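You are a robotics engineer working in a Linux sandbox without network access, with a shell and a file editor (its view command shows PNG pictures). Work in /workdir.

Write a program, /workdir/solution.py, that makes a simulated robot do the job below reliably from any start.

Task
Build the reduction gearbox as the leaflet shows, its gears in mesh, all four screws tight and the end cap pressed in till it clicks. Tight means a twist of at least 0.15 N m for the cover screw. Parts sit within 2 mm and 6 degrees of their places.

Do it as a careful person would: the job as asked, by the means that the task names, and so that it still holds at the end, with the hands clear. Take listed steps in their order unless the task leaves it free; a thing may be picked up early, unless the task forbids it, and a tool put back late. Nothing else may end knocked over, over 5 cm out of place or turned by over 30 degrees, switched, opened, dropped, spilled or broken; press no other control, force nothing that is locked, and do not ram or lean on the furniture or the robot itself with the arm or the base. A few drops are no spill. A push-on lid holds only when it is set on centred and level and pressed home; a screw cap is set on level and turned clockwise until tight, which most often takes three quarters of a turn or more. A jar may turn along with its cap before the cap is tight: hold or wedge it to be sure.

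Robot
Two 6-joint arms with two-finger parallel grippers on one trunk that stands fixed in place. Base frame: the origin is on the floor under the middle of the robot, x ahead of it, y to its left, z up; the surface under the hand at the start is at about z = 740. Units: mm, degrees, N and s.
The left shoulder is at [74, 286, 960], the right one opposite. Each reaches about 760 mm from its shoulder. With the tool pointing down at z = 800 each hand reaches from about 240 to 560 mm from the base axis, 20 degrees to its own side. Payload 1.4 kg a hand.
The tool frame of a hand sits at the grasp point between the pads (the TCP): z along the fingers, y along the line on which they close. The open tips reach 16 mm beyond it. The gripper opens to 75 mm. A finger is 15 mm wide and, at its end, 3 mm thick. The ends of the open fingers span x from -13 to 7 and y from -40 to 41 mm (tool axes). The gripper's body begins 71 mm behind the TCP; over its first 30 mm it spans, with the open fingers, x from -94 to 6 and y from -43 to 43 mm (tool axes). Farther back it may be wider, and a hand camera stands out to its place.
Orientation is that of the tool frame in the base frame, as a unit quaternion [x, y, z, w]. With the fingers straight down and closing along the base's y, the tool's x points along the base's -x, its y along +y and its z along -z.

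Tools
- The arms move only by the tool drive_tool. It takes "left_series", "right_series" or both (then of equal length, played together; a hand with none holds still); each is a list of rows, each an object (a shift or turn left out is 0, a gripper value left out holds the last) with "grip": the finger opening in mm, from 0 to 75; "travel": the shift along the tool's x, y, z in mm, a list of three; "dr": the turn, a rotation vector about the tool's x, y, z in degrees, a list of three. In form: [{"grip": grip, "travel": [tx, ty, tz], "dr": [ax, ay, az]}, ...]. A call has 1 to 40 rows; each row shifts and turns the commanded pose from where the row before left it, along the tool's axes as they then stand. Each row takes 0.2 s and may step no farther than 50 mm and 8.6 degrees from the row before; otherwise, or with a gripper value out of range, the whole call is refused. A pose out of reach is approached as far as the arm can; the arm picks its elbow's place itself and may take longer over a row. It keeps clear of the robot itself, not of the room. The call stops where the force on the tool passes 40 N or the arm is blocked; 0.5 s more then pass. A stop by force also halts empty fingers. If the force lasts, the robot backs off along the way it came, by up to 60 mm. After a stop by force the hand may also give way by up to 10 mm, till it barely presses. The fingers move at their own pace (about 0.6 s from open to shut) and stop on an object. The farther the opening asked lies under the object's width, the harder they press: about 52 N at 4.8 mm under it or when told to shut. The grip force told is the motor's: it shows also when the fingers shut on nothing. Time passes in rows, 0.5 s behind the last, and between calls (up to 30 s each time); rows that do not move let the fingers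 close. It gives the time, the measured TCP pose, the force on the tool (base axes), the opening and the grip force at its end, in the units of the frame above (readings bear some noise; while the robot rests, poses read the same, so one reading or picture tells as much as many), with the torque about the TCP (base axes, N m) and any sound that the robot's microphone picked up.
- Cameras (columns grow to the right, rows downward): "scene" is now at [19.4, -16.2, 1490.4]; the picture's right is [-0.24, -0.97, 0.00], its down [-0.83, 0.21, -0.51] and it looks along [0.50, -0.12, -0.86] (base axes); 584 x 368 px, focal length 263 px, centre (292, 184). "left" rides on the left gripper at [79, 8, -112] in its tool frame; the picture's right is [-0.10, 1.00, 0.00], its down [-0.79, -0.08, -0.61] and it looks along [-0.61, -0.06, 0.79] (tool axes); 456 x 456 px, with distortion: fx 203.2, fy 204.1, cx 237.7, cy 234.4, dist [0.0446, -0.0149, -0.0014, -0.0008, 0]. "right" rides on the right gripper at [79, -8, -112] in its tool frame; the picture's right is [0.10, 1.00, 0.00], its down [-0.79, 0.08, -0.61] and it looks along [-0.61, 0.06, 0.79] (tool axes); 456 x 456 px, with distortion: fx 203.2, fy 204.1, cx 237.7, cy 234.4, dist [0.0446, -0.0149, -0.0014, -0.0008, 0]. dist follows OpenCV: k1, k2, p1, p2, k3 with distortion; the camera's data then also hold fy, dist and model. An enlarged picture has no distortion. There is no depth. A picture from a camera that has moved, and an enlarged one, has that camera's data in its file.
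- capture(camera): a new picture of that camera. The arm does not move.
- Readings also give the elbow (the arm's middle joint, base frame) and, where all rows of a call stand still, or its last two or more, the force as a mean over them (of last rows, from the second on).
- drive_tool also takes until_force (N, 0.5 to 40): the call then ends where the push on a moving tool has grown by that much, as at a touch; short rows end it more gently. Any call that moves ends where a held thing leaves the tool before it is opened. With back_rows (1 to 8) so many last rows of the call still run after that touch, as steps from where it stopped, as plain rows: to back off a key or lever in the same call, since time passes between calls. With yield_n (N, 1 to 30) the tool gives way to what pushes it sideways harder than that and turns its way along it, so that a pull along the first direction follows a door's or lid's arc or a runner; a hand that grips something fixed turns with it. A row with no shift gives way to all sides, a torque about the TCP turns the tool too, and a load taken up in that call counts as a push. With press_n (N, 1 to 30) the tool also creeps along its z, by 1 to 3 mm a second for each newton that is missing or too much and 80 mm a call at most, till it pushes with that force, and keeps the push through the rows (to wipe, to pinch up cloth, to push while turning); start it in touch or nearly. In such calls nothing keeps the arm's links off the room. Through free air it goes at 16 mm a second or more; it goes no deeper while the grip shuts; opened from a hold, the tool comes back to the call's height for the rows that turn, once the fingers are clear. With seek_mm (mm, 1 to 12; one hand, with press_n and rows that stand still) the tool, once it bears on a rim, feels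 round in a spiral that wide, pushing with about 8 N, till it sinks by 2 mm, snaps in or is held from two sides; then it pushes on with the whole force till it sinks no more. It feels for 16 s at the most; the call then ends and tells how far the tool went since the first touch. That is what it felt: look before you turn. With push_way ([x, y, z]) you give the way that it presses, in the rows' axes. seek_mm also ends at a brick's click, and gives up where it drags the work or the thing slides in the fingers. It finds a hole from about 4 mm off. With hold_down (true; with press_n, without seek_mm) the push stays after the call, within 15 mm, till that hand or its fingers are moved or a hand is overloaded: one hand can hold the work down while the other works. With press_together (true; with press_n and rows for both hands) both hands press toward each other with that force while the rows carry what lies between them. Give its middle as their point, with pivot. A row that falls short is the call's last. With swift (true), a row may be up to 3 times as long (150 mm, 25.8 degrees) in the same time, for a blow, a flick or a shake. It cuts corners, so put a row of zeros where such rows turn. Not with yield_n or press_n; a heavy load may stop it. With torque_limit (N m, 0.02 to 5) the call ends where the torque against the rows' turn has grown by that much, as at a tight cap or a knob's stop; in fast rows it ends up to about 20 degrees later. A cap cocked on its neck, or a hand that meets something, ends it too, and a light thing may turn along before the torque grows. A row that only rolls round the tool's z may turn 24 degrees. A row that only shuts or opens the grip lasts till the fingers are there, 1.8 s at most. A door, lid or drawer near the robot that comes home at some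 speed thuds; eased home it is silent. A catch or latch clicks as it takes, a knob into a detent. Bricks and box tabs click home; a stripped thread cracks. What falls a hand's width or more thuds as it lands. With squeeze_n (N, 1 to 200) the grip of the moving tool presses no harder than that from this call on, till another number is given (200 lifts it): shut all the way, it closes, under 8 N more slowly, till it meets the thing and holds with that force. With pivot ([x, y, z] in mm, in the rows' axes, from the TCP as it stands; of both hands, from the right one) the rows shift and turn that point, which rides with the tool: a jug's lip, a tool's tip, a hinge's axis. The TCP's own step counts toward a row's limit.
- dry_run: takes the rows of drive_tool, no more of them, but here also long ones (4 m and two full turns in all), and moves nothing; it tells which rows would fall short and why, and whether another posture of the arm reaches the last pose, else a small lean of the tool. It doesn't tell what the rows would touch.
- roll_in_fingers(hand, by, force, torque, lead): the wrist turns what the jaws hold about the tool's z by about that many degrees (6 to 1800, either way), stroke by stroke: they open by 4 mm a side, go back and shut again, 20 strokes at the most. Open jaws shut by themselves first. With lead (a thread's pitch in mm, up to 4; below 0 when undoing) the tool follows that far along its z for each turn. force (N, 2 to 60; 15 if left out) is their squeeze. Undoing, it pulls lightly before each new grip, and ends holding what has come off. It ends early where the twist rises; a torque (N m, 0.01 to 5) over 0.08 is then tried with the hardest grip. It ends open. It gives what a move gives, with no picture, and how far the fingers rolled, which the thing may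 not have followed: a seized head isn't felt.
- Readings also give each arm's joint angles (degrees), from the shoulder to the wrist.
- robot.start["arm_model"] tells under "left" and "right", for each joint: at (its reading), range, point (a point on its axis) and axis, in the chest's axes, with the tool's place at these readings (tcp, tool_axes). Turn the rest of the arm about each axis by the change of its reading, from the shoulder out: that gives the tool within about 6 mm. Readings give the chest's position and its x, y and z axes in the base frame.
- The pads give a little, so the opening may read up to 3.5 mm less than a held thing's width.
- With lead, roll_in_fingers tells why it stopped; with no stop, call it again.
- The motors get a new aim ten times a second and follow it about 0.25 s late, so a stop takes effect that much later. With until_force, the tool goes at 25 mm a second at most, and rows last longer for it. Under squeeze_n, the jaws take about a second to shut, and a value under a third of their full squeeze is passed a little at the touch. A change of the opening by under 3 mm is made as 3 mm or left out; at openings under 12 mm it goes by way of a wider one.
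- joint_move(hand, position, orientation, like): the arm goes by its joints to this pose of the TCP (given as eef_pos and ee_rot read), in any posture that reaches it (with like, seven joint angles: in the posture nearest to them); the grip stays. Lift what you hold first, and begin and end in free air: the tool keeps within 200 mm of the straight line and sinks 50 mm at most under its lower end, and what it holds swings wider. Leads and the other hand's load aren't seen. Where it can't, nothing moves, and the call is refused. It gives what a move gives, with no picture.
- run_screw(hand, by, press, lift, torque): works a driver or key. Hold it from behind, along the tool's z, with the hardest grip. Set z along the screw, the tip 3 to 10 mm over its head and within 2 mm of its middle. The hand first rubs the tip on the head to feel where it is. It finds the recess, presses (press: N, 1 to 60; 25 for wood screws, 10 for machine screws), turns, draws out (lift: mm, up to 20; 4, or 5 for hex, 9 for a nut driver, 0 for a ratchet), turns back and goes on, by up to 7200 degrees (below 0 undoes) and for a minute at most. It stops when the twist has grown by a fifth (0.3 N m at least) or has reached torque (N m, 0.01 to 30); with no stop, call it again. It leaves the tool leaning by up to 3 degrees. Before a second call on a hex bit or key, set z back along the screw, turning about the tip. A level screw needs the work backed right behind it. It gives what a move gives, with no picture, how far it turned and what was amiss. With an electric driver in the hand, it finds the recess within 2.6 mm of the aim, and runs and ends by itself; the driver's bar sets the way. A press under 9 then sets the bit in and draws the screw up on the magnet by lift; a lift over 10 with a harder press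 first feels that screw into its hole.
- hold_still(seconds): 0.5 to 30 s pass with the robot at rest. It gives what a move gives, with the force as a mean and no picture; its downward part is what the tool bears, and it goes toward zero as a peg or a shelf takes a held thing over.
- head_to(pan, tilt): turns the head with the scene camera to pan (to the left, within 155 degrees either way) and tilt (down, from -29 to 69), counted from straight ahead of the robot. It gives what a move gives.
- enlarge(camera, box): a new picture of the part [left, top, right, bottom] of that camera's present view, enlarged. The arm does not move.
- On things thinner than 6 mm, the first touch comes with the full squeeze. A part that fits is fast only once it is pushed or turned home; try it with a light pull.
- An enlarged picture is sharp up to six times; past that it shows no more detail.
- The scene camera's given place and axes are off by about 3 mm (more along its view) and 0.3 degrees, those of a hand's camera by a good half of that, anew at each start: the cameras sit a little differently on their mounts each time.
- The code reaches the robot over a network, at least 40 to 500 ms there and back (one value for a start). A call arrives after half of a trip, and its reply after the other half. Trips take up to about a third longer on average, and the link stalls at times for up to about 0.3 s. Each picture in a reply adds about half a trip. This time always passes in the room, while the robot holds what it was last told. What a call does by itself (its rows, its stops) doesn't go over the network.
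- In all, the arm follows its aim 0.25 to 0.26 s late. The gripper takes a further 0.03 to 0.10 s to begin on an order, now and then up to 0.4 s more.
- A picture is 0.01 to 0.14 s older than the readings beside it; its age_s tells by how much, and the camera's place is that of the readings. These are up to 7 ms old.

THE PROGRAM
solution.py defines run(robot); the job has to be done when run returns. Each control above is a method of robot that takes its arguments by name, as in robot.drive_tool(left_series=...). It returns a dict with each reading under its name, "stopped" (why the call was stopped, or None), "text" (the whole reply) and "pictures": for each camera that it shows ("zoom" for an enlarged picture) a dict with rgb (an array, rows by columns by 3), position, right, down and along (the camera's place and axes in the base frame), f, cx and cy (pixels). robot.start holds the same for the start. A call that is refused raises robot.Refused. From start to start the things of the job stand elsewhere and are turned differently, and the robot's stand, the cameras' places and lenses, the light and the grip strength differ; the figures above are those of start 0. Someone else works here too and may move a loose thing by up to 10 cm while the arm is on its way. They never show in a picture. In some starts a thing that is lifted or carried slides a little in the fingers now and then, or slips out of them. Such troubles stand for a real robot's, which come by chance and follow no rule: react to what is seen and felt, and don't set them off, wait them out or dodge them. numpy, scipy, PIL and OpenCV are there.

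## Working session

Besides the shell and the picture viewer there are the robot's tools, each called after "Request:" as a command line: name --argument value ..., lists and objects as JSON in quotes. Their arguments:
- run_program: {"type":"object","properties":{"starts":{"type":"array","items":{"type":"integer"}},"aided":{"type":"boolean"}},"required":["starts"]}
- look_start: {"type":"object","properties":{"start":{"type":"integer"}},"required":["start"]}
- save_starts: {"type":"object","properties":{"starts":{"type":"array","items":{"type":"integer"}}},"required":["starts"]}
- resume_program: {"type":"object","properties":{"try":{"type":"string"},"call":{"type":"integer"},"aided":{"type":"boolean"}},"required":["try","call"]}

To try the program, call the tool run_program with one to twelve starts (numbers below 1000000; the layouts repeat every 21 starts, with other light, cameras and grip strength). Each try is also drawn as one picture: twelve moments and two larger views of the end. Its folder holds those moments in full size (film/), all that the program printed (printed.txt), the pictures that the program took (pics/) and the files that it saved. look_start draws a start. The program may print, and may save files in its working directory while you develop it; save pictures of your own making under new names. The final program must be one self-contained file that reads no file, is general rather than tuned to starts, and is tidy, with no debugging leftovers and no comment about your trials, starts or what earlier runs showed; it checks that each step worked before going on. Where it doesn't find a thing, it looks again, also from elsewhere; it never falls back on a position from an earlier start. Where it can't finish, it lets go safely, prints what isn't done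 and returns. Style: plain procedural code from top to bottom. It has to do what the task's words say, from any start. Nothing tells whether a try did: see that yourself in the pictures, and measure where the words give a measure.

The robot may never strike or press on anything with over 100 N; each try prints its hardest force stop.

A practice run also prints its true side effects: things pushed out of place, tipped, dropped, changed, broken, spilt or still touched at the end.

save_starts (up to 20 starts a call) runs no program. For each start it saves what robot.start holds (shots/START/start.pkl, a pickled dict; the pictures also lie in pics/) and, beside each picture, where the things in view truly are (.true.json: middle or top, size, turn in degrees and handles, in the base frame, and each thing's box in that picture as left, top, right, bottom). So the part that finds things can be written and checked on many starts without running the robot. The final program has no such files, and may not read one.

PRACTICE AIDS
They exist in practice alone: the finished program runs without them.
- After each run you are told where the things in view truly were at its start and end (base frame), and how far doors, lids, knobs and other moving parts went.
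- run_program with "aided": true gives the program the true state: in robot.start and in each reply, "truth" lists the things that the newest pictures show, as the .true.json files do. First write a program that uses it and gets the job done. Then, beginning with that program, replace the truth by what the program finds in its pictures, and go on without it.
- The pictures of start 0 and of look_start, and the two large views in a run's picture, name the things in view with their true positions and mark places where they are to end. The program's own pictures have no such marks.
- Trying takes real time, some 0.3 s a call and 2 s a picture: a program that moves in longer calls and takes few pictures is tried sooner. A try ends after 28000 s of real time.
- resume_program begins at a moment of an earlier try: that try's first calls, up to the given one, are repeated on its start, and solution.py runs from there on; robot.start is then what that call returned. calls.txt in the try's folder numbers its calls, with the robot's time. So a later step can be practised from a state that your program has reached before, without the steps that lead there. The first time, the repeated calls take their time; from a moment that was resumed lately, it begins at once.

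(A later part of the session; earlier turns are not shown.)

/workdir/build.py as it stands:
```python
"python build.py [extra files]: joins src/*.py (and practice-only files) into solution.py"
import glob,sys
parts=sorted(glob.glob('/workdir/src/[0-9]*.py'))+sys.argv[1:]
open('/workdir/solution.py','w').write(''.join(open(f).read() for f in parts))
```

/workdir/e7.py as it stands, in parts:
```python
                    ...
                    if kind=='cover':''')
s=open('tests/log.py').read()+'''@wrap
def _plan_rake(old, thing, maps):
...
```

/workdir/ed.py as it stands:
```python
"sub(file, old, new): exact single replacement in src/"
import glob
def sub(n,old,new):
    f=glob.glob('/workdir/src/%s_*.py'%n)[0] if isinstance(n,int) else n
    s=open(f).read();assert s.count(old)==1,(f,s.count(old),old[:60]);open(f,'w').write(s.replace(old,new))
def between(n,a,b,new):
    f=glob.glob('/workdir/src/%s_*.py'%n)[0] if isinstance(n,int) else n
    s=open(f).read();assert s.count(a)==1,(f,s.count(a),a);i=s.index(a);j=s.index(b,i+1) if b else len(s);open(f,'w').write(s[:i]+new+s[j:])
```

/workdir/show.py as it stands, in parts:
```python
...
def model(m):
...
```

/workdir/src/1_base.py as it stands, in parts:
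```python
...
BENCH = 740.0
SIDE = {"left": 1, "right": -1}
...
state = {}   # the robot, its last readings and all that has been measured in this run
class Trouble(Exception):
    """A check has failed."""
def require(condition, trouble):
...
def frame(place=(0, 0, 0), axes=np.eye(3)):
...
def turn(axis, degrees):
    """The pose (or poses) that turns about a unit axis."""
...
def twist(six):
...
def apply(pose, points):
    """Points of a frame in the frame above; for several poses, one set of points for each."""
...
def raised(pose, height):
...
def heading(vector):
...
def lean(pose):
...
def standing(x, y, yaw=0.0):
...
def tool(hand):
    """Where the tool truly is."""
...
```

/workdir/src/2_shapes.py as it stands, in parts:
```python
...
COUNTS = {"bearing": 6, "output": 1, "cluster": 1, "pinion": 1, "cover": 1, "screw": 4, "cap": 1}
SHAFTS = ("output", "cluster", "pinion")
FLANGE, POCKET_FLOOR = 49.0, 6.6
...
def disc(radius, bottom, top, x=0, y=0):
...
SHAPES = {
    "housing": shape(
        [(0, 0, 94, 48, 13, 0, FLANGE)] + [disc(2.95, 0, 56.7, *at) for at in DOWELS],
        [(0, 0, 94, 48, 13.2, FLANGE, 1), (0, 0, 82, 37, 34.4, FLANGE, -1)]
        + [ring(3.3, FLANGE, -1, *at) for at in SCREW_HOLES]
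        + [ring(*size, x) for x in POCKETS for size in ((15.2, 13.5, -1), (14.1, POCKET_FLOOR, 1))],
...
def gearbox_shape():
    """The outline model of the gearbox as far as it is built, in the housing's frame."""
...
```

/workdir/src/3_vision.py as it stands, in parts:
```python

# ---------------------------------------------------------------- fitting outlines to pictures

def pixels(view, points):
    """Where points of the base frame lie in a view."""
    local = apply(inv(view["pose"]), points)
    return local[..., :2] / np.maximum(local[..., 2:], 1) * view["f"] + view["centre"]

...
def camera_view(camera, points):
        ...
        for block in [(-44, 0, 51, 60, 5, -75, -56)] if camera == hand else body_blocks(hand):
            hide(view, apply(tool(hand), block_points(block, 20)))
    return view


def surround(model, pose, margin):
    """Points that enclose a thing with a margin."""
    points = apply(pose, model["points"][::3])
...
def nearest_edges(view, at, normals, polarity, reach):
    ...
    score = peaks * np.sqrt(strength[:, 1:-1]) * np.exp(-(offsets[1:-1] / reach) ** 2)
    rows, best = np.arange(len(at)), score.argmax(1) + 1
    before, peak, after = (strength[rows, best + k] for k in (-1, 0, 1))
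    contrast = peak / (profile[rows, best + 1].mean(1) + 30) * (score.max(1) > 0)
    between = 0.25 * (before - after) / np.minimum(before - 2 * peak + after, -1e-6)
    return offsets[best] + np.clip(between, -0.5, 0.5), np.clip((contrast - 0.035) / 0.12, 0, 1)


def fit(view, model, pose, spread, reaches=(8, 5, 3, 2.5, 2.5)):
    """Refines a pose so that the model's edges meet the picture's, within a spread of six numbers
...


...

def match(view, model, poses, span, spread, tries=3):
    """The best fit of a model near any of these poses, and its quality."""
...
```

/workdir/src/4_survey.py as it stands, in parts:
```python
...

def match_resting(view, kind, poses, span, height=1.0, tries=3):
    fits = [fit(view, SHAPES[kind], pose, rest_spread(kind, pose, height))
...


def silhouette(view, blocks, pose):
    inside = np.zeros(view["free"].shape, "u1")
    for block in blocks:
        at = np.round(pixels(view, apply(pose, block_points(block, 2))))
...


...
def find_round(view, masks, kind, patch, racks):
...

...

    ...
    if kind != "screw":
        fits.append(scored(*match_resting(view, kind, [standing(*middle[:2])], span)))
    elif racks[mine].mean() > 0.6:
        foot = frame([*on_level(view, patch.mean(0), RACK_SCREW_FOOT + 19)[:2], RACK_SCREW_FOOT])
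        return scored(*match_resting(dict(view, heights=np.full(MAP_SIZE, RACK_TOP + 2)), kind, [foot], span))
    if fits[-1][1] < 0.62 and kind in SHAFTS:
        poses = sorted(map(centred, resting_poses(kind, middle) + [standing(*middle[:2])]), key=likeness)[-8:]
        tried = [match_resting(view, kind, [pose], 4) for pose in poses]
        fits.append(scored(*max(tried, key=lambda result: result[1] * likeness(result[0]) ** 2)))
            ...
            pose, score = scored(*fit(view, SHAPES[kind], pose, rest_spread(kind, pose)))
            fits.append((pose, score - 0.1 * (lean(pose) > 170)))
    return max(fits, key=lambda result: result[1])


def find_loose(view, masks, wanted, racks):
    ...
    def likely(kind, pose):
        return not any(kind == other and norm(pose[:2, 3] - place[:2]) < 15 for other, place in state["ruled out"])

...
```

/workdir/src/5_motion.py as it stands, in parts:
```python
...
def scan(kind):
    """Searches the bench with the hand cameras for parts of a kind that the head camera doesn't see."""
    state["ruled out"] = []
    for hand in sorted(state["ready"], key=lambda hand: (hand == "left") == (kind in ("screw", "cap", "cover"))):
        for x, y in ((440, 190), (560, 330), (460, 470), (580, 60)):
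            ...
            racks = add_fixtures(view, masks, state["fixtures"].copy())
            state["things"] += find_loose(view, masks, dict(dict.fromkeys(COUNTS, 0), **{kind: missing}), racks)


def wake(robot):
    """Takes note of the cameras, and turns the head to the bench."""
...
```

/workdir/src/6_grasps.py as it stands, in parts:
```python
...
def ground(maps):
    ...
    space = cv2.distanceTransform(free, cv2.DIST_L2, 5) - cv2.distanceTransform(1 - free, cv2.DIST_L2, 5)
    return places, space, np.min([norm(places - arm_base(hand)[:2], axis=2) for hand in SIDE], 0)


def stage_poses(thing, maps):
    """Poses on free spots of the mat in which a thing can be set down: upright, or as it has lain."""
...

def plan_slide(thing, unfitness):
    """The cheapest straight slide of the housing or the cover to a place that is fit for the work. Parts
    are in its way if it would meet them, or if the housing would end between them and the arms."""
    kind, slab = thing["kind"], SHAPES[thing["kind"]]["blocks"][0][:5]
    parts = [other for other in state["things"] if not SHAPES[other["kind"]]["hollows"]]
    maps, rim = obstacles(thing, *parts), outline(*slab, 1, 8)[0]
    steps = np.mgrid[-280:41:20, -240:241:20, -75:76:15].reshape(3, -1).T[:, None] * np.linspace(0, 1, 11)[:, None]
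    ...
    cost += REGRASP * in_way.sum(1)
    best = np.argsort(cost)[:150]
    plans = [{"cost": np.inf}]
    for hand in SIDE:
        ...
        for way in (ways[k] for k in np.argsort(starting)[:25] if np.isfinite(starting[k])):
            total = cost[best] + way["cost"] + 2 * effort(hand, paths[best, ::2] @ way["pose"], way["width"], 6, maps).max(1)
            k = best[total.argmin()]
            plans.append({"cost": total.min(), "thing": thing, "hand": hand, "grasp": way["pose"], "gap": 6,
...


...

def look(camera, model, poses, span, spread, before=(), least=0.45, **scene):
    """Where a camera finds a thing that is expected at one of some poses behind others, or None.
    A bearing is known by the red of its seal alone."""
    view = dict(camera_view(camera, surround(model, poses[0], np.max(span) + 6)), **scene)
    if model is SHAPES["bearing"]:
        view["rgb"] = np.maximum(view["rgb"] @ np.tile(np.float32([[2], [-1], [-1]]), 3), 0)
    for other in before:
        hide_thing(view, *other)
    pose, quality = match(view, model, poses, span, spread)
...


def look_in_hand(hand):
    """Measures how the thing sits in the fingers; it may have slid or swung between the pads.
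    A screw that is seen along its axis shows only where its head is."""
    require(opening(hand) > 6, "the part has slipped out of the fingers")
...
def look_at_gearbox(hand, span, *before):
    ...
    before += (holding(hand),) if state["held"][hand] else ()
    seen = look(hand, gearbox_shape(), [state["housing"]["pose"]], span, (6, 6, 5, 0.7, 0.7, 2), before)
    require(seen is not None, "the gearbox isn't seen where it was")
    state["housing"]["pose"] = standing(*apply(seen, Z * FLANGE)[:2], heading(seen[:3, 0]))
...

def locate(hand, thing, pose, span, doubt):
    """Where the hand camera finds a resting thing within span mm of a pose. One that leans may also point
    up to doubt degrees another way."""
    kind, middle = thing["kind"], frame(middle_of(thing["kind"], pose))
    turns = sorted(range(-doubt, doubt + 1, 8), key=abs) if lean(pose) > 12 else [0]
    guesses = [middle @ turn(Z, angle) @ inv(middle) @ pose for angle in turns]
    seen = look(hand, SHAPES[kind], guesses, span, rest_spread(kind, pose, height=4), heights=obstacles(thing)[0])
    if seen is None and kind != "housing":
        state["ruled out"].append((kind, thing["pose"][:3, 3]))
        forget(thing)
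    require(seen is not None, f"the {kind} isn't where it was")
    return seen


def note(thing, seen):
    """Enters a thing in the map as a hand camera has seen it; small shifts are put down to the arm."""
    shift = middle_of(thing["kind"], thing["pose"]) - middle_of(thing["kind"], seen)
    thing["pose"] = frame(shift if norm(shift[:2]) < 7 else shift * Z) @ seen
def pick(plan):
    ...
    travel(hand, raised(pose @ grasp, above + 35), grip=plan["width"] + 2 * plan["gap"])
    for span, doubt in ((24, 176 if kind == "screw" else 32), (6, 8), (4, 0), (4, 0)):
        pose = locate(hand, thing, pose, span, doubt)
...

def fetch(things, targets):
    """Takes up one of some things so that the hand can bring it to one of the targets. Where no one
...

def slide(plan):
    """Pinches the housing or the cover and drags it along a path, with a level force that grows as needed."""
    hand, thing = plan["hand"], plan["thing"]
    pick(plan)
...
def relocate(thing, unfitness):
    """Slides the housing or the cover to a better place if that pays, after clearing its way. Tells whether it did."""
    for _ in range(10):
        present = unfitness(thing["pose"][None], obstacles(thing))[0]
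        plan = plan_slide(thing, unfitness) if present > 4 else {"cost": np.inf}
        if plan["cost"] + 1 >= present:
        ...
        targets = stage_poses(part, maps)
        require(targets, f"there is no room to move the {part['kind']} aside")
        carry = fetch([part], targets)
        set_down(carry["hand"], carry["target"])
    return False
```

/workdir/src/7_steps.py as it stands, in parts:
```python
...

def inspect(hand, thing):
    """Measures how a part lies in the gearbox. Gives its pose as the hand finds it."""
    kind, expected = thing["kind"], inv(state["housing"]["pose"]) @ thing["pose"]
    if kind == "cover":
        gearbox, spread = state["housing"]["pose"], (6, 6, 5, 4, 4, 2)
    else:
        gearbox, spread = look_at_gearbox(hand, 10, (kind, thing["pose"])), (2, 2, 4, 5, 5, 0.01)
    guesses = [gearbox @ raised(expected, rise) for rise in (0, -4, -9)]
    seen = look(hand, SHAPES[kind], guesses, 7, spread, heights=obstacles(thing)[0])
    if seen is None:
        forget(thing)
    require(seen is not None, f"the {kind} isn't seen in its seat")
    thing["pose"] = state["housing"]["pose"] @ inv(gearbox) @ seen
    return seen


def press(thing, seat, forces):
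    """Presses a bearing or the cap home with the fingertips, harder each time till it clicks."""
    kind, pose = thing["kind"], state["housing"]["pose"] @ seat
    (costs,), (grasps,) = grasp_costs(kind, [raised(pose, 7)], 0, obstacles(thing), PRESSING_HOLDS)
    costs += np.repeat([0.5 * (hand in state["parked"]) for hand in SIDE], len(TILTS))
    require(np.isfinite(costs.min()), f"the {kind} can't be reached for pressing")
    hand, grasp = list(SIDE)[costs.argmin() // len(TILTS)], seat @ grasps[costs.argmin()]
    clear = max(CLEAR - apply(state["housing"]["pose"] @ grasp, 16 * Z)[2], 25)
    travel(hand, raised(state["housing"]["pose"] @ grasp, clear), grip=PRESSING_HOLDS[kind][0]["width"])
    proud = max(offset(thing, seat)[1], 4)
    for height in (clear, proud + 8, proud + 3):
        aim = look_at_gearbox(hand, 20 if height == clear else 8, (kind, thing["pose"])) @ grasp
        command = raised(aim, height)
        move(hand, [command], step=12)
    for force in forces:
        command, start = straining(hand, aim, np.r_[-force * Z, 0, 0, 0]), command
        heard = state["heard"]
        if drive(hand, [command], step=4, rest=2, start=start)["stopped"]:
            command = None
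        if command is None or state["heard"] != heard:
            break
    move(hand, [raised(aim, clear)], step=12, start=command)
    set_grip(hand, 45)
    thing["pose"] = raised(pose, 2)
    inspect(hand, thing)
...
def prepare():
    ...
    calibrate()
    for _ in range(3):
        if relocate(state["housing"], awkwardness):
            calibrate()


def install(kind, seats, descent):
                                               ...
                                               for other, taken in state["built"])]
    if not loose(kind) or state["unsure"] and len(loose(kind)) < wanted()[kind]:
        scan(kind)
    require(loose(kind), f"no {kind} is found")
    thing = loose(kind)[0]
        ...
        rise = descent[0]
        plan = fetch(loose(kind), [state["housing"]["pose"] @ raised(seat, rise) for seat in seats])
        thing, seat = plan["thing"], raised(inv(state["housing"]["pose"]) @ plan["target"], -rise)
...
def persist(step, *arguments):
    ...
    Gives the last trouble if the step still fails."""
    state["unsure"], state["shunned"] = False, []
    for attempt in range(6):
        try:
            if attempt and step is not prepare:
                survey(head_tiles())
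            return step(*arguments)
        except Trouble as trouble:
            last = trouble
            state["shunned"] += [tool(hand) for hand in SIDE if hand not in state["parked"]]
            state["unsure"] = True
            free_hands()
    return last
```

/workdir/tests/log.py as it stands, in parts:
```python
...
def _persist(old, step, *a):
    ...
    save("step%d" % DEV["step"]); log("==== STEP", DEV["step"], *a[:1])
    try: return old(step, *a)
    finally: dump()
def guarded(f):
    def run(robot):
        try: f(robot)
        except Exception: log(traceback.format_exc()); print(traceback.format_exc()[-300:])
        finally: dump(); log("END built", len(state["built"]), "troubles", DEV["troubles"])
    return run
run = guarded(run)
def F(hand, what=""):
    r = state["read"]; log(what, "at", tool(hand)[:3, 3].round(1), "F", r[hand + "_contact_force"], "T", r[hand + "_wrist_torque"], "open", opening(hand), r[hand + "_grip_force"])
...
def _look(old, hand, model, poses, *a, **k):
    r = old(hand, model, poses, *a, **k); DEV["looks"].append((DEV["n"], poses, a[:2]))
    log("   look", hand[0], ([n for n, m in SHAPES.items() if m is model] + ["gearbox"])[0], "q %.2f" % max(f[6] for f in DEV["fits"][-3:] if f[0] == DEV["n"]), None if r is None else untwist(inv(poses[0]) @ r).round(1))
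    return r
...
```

```bash
cd /workdir && tail -32 runs/033_start106/log.txt | cut -c1-170; python show.py 033_106 583-589 c5
```

```text
  File "solution.py", line 1562, in inspect
    seen = look(hand, SHAPES[kind], guesses, 7, spread, heights=obstacles(thing)[0])
  File "solution.py", line 1782, in <lambda>
    globals()[f.__name__[1:]] = lambda *a, **k: f(old, *a, **k)
                                                ~^^^^^^^^^^^^^^
  File "solution.py", line 1845, in _look
    r = old(hand, model, poses, *a, **k); DEV["looks"].append((DEV["n"], poses, a[:2]))
  File "solution.py", line 1261, in look
    pose, quality = match(view, model, poses, span, spread)
                    ~~~~~^^^^^^^^^^^^^^^^^^^^^^^^^^^^^^^^^^
  File "solution.py", line 550, in match
    return max((fit(view, model, pose, spread) for pose in search(view, model, poses, span)[:tries]),
               key=lambda result: result[1])
  File "solution.py", line 550, in <genexpr>
    return max((fit(view, model, pose, spread) for pose in search(view, model, poses, span)[:tries]),
                ~~~^^^^^^^^^^^^^^^^^^^^^^^^^^^
  File "solution.py", line 1782, in <lambda>
    globals()[f.__name__[1:]] = lambda *a, **k: f(old, *a, **k)
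                                                ~^^^^^^^^^^^^^^
  File "solution.py", line 1800, in _fit
    r = old(view, model, pose, *a, **k)
  File "solution.py", line 490, in fit
    seen = in_sight(view, at)
  File "solution.py", line 465, in in_sight
    return inside & (sample(view["free"], at[:, None])[:, 0] > 0.5)
                     ~~~~~~^^^^^^^^^^^^^^^^^^^^^^^^^^^
  File "solution.py", line 365, in sample
    flat = at.reshape(len(at), -1, 2).astype("f4")
           ~~~~~~~~~~^^^^^^^^^^^^^^^^
ValueError: cannot reshape array of size 0 into shape (0,newaxis,2)

[589 920s] END built 11 troubles 2
```

View /workdir/v/a.png

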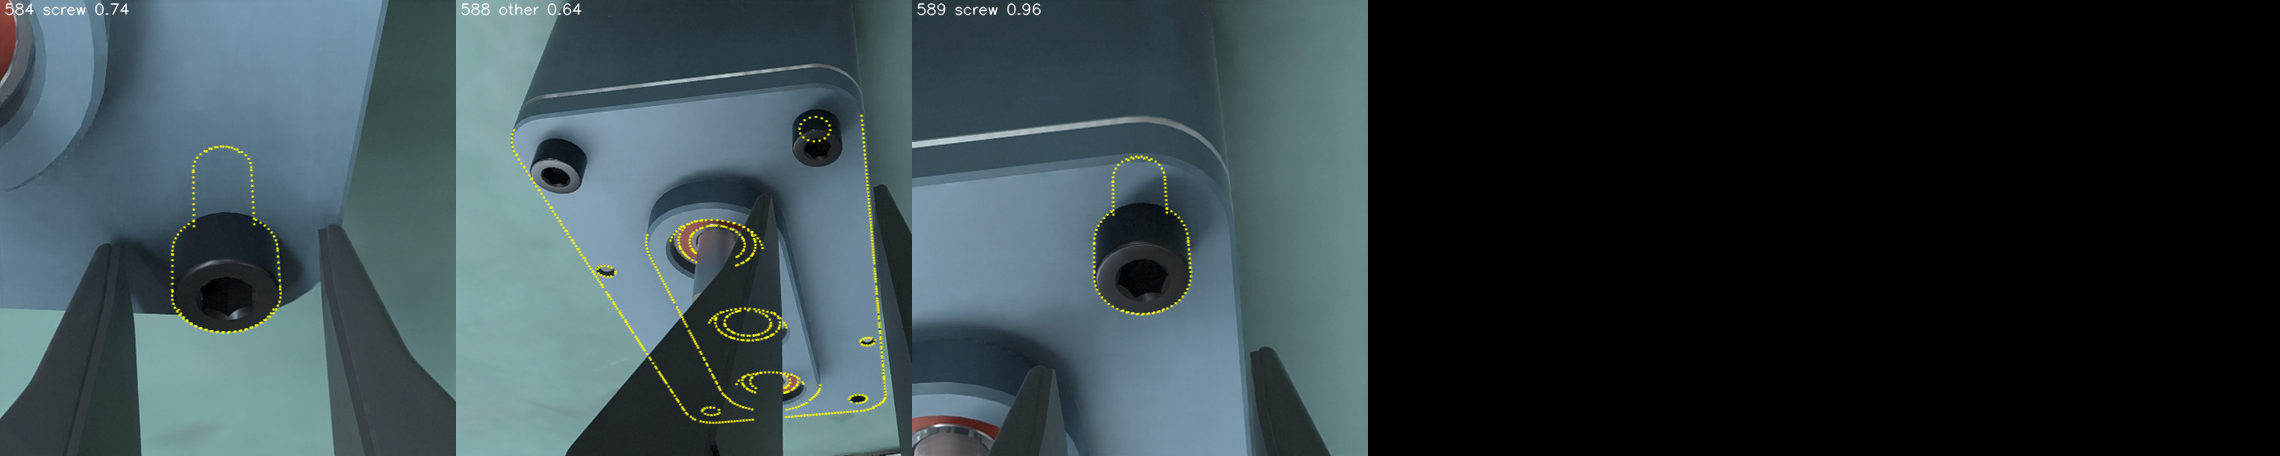

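```bash
cd /workdir && python - <<'E'
from ed import *
# ---- vision: the arm hides things from the head; coarse stages for large things
sub(3,'''            hide(view, apply(tool(hand), block_points(block, 20)))
    return view
''','''            hide(view, apply(tool(hand), block_points(block, 20)))
        if camera != hand:
            elbow, wrist = state["read"][hand + "_elbow"], apply(tool(hand), [-44.2, 0, -200])
            hide(view, np.vstack([joint + block_points(disc(48, -40, 40), 20) for joint in (elbow, wrist)]))
    return view
''')
between(3,'def match(view, model',"\n\n# ------",'''def match(view, model, poses, span, spread, tries=3, **options):
    """The best fit of a model near any of these poses, and its quality."""
    return best(fit(view, model, pose, spread, **options) for pose in search(view, model, poses, span)[:tries])


def best(fits):
    return max(fits, key=lambda result: result[1])


def recoloured(view, rgb):
    """A view with another picture; a grey one is spread over the three colours."""
    return dict(view, rgb=np.maximum(rgb.reshape(*view["free"].shape, -1) + np.zeros(3), 0).astype("f4"))


def recognise(view, model, poses, span, spread):
    """Like match, by what tells a thing best: a bearing by the red of its seal, other things by their colours
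    made stronger, and a shiny shaft that isn't upright first by its silhouette against the mat."""
    rgb = view["rgb"]
    vivid = recoloured(view, rgb @ [2, -1, -1] if model is SHAPES["bearing"] else 3 * rgb - 2 * rgb.mean(2, keepdims=True))
    large = np.ptp(model["points"][:, 0]) > 100
    fits = [match(vivid, model, poses, span, spread, reaches=(14, 10) * int(large) + REACHES)]
    if "silhouette" in model and lean(poses[0]) > 12:
        logs = np.log(rgb + 6)
        red, green, blue = np.moveaxis(logs - np.median(logs, axis=(0, 1)), -1, 0)
        matness = recoloured(view, np.maximum(200 - 900 * np.hypot(red - green, blue - green), 20))
        for pose in search(matness, model["silhouette"], poses, span)[:5]:
            pose = fit(matness, model["silhouette"], pose, spread, (20, 14, 8, 5, 4))[0]
            fits.append(fit(vivid, model, pose, np.minimum(spread, 3), REACHES[1:]))
    return best(fits)
''') if False else None
s=open('src/3_vision.py').read()
i=s.index('def match(view, model')
s=s[:i]+'''def best(fits):
    return max(fits, key=lambda result: result[1])


def match(view, model, poses, span, spread, reaches=REACHES):
    """The best fit of a model near any of these poses, and its quality."""
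    return best(fit(view, model, pose, spread, reaches) for pose in search(view, model, poses, span)[:3])


def recoloured(view, rgb):
    """A view with another picture, which may be grey."""
    return dict(view, rgb=np.maximum(rgb.reshape(*view["free"].shape, -1), np.zeros(3)).astype("f4"))


def recognise(view, model, poses, span, spread):
    """Like match, by what tells a thing best: a bearing by the red of its seal, other things by their colours
    made stronger, and a shiny shaft that isn't upright first by its silhouette against the mat."""
    rgb, large = view["rgb"], np.ptp(model["points"][:, 0]) > 100
    vivid = recoloured(view, rgb @ [2, -1, -1] if model is SHAPES["bearing"] else 3 * rgb - 2 * rgb.mean(2, keepdims=True))
    fits = [match(vivid, model, poses, span, spread, (14, 10) + REACHES if large else REACHES)]
    if "silhouette" in model and lean(poses[0]) > 12:
        logs = np.log(rgb + 6)
        red, green, blue = np.moveaxis(logs - np.median(logs, axis=(0, 1)), -1, 0)
        matness = recoloured(view, np.maximum(200 - 900 * np.hypot(red - green, blue - green), 20))
        for pose in search(matness, model["silhouette"], poses, span)[:5]:
            pose = fit(matness, model["silhouette"], pose, spread, (20, 14, 8, 5, 4))[0]
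            fits.append(fit(vivid, model, pose, np.minimum(spread, 3), REACHES[1:]))
    return best(fits)
'''
s=s.replace('reaches=(8, 5, 3, 2.5, 2.5)):','reaches=REACHES):').replace('''fitting outlines to pictures

''','''fitting outlines to pictures

REACHES = (8, 5, 3, 2.5, 2.5)   # how many pixels from a model's edge a fit looks, round by round


''')
s=s.replace("rows, best = np.arange(len(at)), score.argmax(1) + 1","rows, top = np.arange(len(at)), score.argmax(1) + 1").replace("strength[rows, best + k]","strength[rows, top + k]").replace("profile[rows, best + 1]","profile[rows, top + 1]").replace("offsets[best] +","offsets[top] +")
open('src/3_vision.py','w').write(s)
between(4,'def match_resting','\n\ndef silhouette','''def match_resting(view, kind, pose, span):
    return match(view, SHAPES[kind], [pose], span, rest_spread(kind, pose))
''')
sub(4,'match_resting(view, kind, [standing(*middle[:2])], span)','match_resting(view, kind, standing(*middle[:2]), span)')
sub(4,'kind, [foot], span)','kind, foot, span)')
sub(4,'match_resting(view, kind, [pose], 4)','match_resting(view, kind, pose, 4)')
sub(4,'''score - 0.1 * (lean(pose) > 170)))
    return max(fits, key=lambda result: result[1])''','''score - 0.1 * (lean(pose) > 170)))
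    return best(fits)''')
sub(4,'''        return not any(kind == other and norm(pose[:2, 3] - place[:2]) < 15 for other, place in state["ruled out"])''',
'''        return not any(kind == other and norm((pose - empty)[:2, 3]) < 15 and abs(lean(pose) - lean(empty)) < 12
                       for other, empty in state["ruled out"])''')
# ---- looking
between(6,'def look(camera','\n\ndef look_in_hand','''def look(camera, model, poses, span, spread, before=(), least=0.45, **scene):
    """Where a camera finds a thing that is expected at one of some poses behind others, or None."""
    view = dict(camera_view(camera, surround(model, poses[0], np.max(span) + 6)), **scene)
    for other in before:
        hide_thing(view, *other)
    pose, quality = recognise(view, model, poses, span, spread)
    return pose if quality > least else None
''')
sub(6,'''    seen = look(hand, gearbox_shape(), [state["housing"]["pose"]], span, (6, 6, 5, 0.7, 0.7, 2), before)
''','''    ahead = (tool(hand) @ state["mount"][hand])[:3, 2] * [1, 1, 0]
    guesses = [frame(share * span * ahead) @ state["housing"]["pose"] for share in (0, -0.4, 0.4)]
    seen = look(hand, gearbox_shape(), guesses, span, (6, 6, 5, 0.7, 0.7, 2), before, least=0.5)
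''')
between(6,'def locate(','\n\ndef note','''def locate(hand, thing, pose, span, doubt):
    """Where the hand camera finds a resting thing within span mm of a pose. One that leans may also point
    up to doubt degrees another way, and where that is any way, a shaft may also lean otherwise."""
    kind, middle = thing["kind"], middle_of(thing["kind"], pose)
    turns = sorted(range(-doubt, doubt + 1, 8), key=abs) if lean(pose) > 12 else [0]
    guesses = [frame(middle) @ turn(Z, angle) @ frame(-middle) @ pose for angle in turns]
    if kind in SHAFTS and len(turns) > 20:
        guesses += resting_poses(kind, middle)
    least = 0.38 if kind in SHAFTS and lean(pose) > 12 else 0.45
    seen = look(hand, SHAPES[kind], guesses, span, rest_spread(kind, pose, height=4), least=least, heights=obstacles(thing)[0])
    if seen is None and kind != "housing":
        state["ruled out"].append((kind, thing["pose"]))
        forget(thing)
    require(seen is not None, f"the {kind} isn't where it was")
    return seen
''')
sub(6,'''((24, 176 if kind == "screw" else 32), (6, 8), (4, 0), (4, 0))''','''((24, 176), (6, 8), (4, 0), (4, 0))''')
sub(6,'''for hand in SIDE], 0)


def stage_poses''','''for hand in state["ready"]], 0)


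def stage_poses''')
# ---- fetching and sliding
between(6,'def fetch(things','\n\ndef slide(','''def plan_fetch(things, targets):
    """The best first move to bring one of some things to one of the targets."""
    plans = []
    for thing in things:
        plans.append(plan_carry(thing, targets, obstacles(thing)))
        if plans[-1]["cost"] < 3:
            break
    for thing in things if min(plan["cost"] for plan in plans) > 7 else ():
        if thing["kind"] == "screw" and lean(thing["pose"]) > 45:
            plans.append(plan_snatch(thing, obstacles(thing)))
        if top_of(thing["kind"], thing["pose"]) < BENCH + 17:
            plans.append(plan_rake(thing, obstacles(thing)))
    return min(plans, key=lambda plan: plan["cost"])


def fetch(things, targets):
    """Takes up one of some things so that the hand can bring it to one of the targets. Where no one
    grasp will do, it moves the thing to a better spot first and takes it up anew. Gives the last plan."""
    for _ in range(8):
        plan = plan_fetch(things, targets)
        require(np.isfinite(plan["cost"]), f"the {things[0]['kind']} can't be grasped where it lies")
        if "stroke" in plan:
            rake(plan)
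        elif pick(plan):
            if plan["final"]:
                return plan
            set_down(plan["hand"], plan["target"], "askew" not in plan)
        things = [plan["thing"]]
    raise Trouble(f"the {things[0]['kind']} can't be brought to its place")
''')
sub(6,'def plan_slide(thing, unfitness):','def plan_slide(thing, unfitness, parts):')
sub(6,'''    """The cheapest straight slide of the housing or the cover to a place that is fit for the work. Parts
    are in its way if it would meet them, or if the housing would end between them and the arms."""''',
'''    """The cheapest straight slide of the housing or the cover to a place that is fit for the work. Movable
    parts are in its way if it would meet them, or if the housing would end between them and the arms."""''')
sub(6,'''    parts = [other for other in state["things"] if not SHAPES[other["kind"]]["hollows"]]
    maps, rim''','''    maps, rim''')
sub(6,'''    best = np.argsort(cost)[:150]
    plans = [{"cost": np.inf}]''','''    cheapest, plans = np.argsort(cost)[:150], [{"cost": np.inf}]''')
sub(6,'total = cost[best] + way["cost"] + 2 * effort(hand, paths[best, ::2]','total = cost[cheapest] + way["cost"] + 2 * effort(hand, paths[cheapest, ::2]')
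sub(6,'k = best[total.argmin()]','k = cheapest[total.argmin()]')
sub(6,'''    for _ in range(10):
        present = unfitness(thing["pose"][None], obstacles(thing))[0]
        plan = plan_slide(thing, unfitness) if''','''    movable = [other for other in state["things"] if not SHAPES[other["kind"]]["hollows"]]
    for _ in range(12):
        present = unfitness(thing["pose"][None], obstacles(thing))[0]
        plan = plan_slide(thing, unfitness, movable) if''')
sub(6,'''        require(targets, f"there is no room to move the {part['kind']} aside")
        carry = fetch([part], targets)
        set_down(carry["hand"], carry["target"])
''','''        if targets and np.isfinite(plan_fetch([part], targets)["cost"]):
            carry = fetch([part], targets)
            set_down(carry["hand"], carry["target"])
        else:
            movable = [other for other in movable if other is not part]
''')
sub(5,'''    state["ruled out"] = []
    for hand in sorted''','''    for hand in sorted''')
sub(5,'''dict(dict.fromkeys(COUNTS, 0), **{kind: missing}), racks)
''','''dict(dict.fromkeys(COUNTS, 0), **{kind: missing}), racks)
    if not loose(kind):
        state["ruled out"] = []
''')
# ---- steps
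between(7,'def inspect(hand','\n\ndef press(','''def inspect(hand, thing):
    """Measures how a part lies in the gearbox, level or cocked. Gives its pose as the hand finds it."""
    kind, expected = thing["kind"], inv(state["housing"]["pose"]) @ thing["pose"]
    if kind == "cover":
        gearbox, spread = state["housing"]["pose"], (6, 6, 5, 4, 4, 2)
    else:
        gearbox, spread = look_at_gearbox(hand, 10, (kind, thing["pose"])), (2, 2, 4, 5, 5, 0.01)
    level = [gearbox @ raised(expected, rise) for rise in (0, -4, -9)]
    cocked = [pose @ turn(Z, way) @ turn(Y, angle) for pose in level for way in range(0, 360, 45) for angle in (9, 20)]
    for guesses, least in ((level, 0.6), (level + cocked * (kind != "cover"), 0.45)):
        seen = look(hand, SHAPES[kind], guesses, 7, spread, least=least, heights=obstacles(thing)[0])
        if seen is not None:
            thing["pose"] = state["housing"]["pose"] @ inv(gearbox) @ seen
            return seen
    forget(thing)
    raise Trouble(f"the {kind} isn't seen in its seat")


def search_gearbox(kind, seats):
    """Looks down at the gearbox for a missing part, which may lie in a seat or have dropped on it."""
    centre = apply(state["housing"]["pose"], FLANGE * Z)
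    views = {hand: viewpoints(hand, centre, ranges=(120, 90)) for hand in state["ready"]}
    hand = max(views, key=lambda hand: len(views[hand]))
    require(len(views[hand]), "the gearbox is out of reach")
    travel(hand, views[hand][0], grip=75)
    for seat in seats:
        thing = {"kind": kind, "pose": state["housing"]["pose"] @ raised(seat, 0 if kind in SHAFTS + ("cover",) else 9)}
        state["things"].append(thing)
        with suppress(Trouble):
            return inspect(hand, thing)
        forget(thing)
    if kind in ("bearing", "screw", "cap"):
        gearbox, covered = look_at_gearbox(hand, 20), not wanted()["cover"]
        twins = [(other, gearbox @ seat) for other, seat in state["built"] if other == kind and seat[2, 3] == seats[0][2, 3]]
        poses = [gearbox @ resting(kind, (0, 0), leaning, azimuth, level) for level in ((57, 67) if covered else (13.5, FLANGE))
                 for leaning, azimuth in ([(78, azimuth) for azimuth in range(0, 360, 20)] if kind == "screw" else [(0, 0)])]
        seen = look(hand, SHAPES[kind], poses, 90, (6, 6, 5, 10, 10, 0.01), twins, least=0.6)
        thing = seen is not None and {"kind": kind, "pose": state["housing"]["pose"] @ inv(gearbox) @ seen}
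        state["things"] += [thing] if thing and on_gearbox(thing) else []
''')
sub(7,'''    for _ in range(3):
        if relocate(state["housing"], awkwardness):
            calibrate()
''','''    for _ in range(3):
        if not relocate(state["housing"], awkwardness):
            break
        calibrate()
''')
sub(7,'''    if not loose(kind) or state["unsure"] and len(loose(kind)) < wanted()[kind]:
        scan(kind)
''','''    if state["attempt"] and len(loose(kind)) < wanted()[kind]:
        search_gearbox(kind, seats)
    if not loose(kind) or state["attempt"] > 2 and len(loose(kind)) < wanted()[kind]:
        scan(kind)
''')
sub(7,'''        plan = fetch(loose(kind), [state''','''        plan = fetch([thing] if on_gearbox(thing) else loose(kind), [state''')
sub(7,'''    state["unsure"], state["shunned"] = False, []
    for attempt in range(6):
        try:
            if attempt and step''','''    state["shunned"] = []
    for state["attempt"] in range(9):
        try:
            if state["attempt"] and step''')
sub(7,'''        except Trouble as trouble:
            last''','''        except (Trouble, ValueError, cv2.error) as trouble:
            last''')
sub(7,'''            state["unsure"] = True
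''','')
s=open('tests/log.py').read()
s=s.replace('''    try: return old(step, *a)
    finally: dump()''','''    try: return old(step, *a)
    finally: dump()
def _noisy(name):
    old = globals()[name]
    def f(*a):
        try: return old(*a)
        except Trouble: raise
        except Exception: log("Traceback", traceback.format_exc()); raise
    globals()[name] = f
for _n in ("prepare", "install", "survey"): _noisy(_n)''')
s=s.replace('''max(f[6] for f in DEV["fits"][-3:] if f[0] == DEV["n"])''','''DEV["q"]''')
s+='''@wrap
def _recognise(old, view, model, *a):
    r = old(view, model, *a); DEV["q"] = r[1]; return r
@wrap
def _search_gearbox(old, kind, seats):
    log(" SCAN gearbox", kind); old(kind, seats); log(" scanned", [(rel(t["pose"])) for t in loose(kind) if on_gearbox(t)])
'''
open('tests/log.py','w').write(s)
E
grep -n "def _fit" -A8 tests/log.py; grep -n "tries\|unsure" src/*.py
cat > t53.py <<'E'
from t46 import *
for run,n in (('033_109',361),('033_110',502)):
    v,F=hand_view(run,n);L=[l for l in pickle.load(open('runs/'+run.replace('_','_start')+'/looks.pkl','rb')) if l[0]==n][0]
    level=L[1];cocked=[pose @ turn(Z, way) @ turn(Y, angle) for pose in level for way in range(0, 360, 45) for angle in (9, 20)]
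    for g in (level,level+cocked):
        t=time.time();p,q=recognise(v,SHAPES['bearing'],g,7,(2,2,4,5,5,.01));print(n,q,(inv(level[0])@p)[:3,3],lean(p),time.time()-t)
for n in (180,191,200,211,221):
    v,F=hand_view('033_107',n);L=[l for l in pickle.load(open('runs/033_start107/looks.pkl','rb')) if l[0]==n][0]
    pose=L[1][0];middle=middle_of('pinion',pose)
    g=[frame(middle) @ turn(Z, angle) @ frame(-middle) @ pose for angle in sorted(range(-176,177,8),key=abs)]+resting_poses('pinion',middle)
    t=time.time();p,q=recognise(v,SHAPES['pinion'],g,24,rest_spread('pinion',pose,4));print(n,q,middle_of('pinion',p),lean(p),heading(p[:3,2]),time.time()-t)
    p,q=recognise(v,SHAPES['pinion'],[p@twist([1,2,-1,2,0,0])],6,rest_spread('pinion',pose,4));print('   ',q,middle_of('pinion',p),lean(p),heading(p[:3,2]))
E
python t53.py
```

```text
27:def _fit(old, view, model, pose, *a, **k):
28-    r = old(view, model, pose, *a, **k)
29-    if "n" in view:
30-        kind = [n for n, m in SHAPES.items() if m is model]
31-        DEV["fits"].append((view["n"], kind[0] if kind else list(state["built"]) if "parts" in model else model, view["pose"], view["f"], view["centre"], r[0], r[1], pose, np.packbits(view["free"] > 0.5) if not DEV["fits"] or DEV["fits"][-1][0] != view["n"] else None))
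32-    return r
33-def save(name):
34-    keep = {k: v for k, v in state.items() if k != "robot"}
35-    keep["read"] = {k: v for k, v in state["read"].items() if k != "pictures"}
361 0.30113636363636365 [-1.32 -0.8  -0.92] 7.5511429315952805 0.07478022575378418
361 0.9545454545454546 [-1.2   0.48 -4.19] 15.368206458864066 0.17837977409362793
502 0.38636363636363635 [-3.49  0.   -7.55] 3.2032449883354923 0.06763124465942383
502 1.0 [ -0.56  -0.74 -10.51] 11.969017851545729 0.17769622802734375
180 0.5992366412213741 [406.21 318.53 758.45] 94.67395568013623 103.22046545513751 2.8185791969299316
    0.6531365313653137 [406.38 318.72 753.81] 91.53994347331181 103.37284461488579
191 0.6748971193415638 [405.2  318.08 758.22] 94.82422106469933 102.31654186477873 2.8426125049591064
    0.6707818930041153 [405.2  318.09 758.18] 94.85942720851952 102.31000283725564
200 0.6196078431372549 [406.09 318.96 754.63] 88.98349600901354 103.13595460100615 2.865203857421875
    0.6442687747035574 [406.25 319.01 754.57] 88.84386864169389 103.44347793702924
211 0.708171206225681 [403.84 316.65 753.29] 90.14707735283189 103.73647731233523 2.832185983657837
    0.7198443579766537 [403.85 316.61 752.94] 90.50743848493282 103.74032715348827
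221 0.7266187050359713 [410.33 315.51 760.75] 90.12493121087931 102.92590104104212 2.9471287727355957
    0.8652482269503546 [410.1  315.73 761.02] 89.41947576297345 103.3935137473695
```

```bash
cd /workdir && python build.py tests/log.py && python -c "
import importlib.util
s=importlib.util.spec_from_file_location('sol','solution.py'); m=importlib.util.module_from_spec(s); s.loader.exec_module(m); print('ok')" && wc -l src/*.py solution.py && cp -r src src_bak5
```

```text
ok
   198 src/1_base.py
   150 src/2_shapes.py
   238 src/3_vision.py
   229 src/4_survey.py
   252 src/5_motion.py
   439 src/6_grasps.py
   308 src/7_steps.py
    28 src/9_run.py
  1999 solution.py
  3841 total
```

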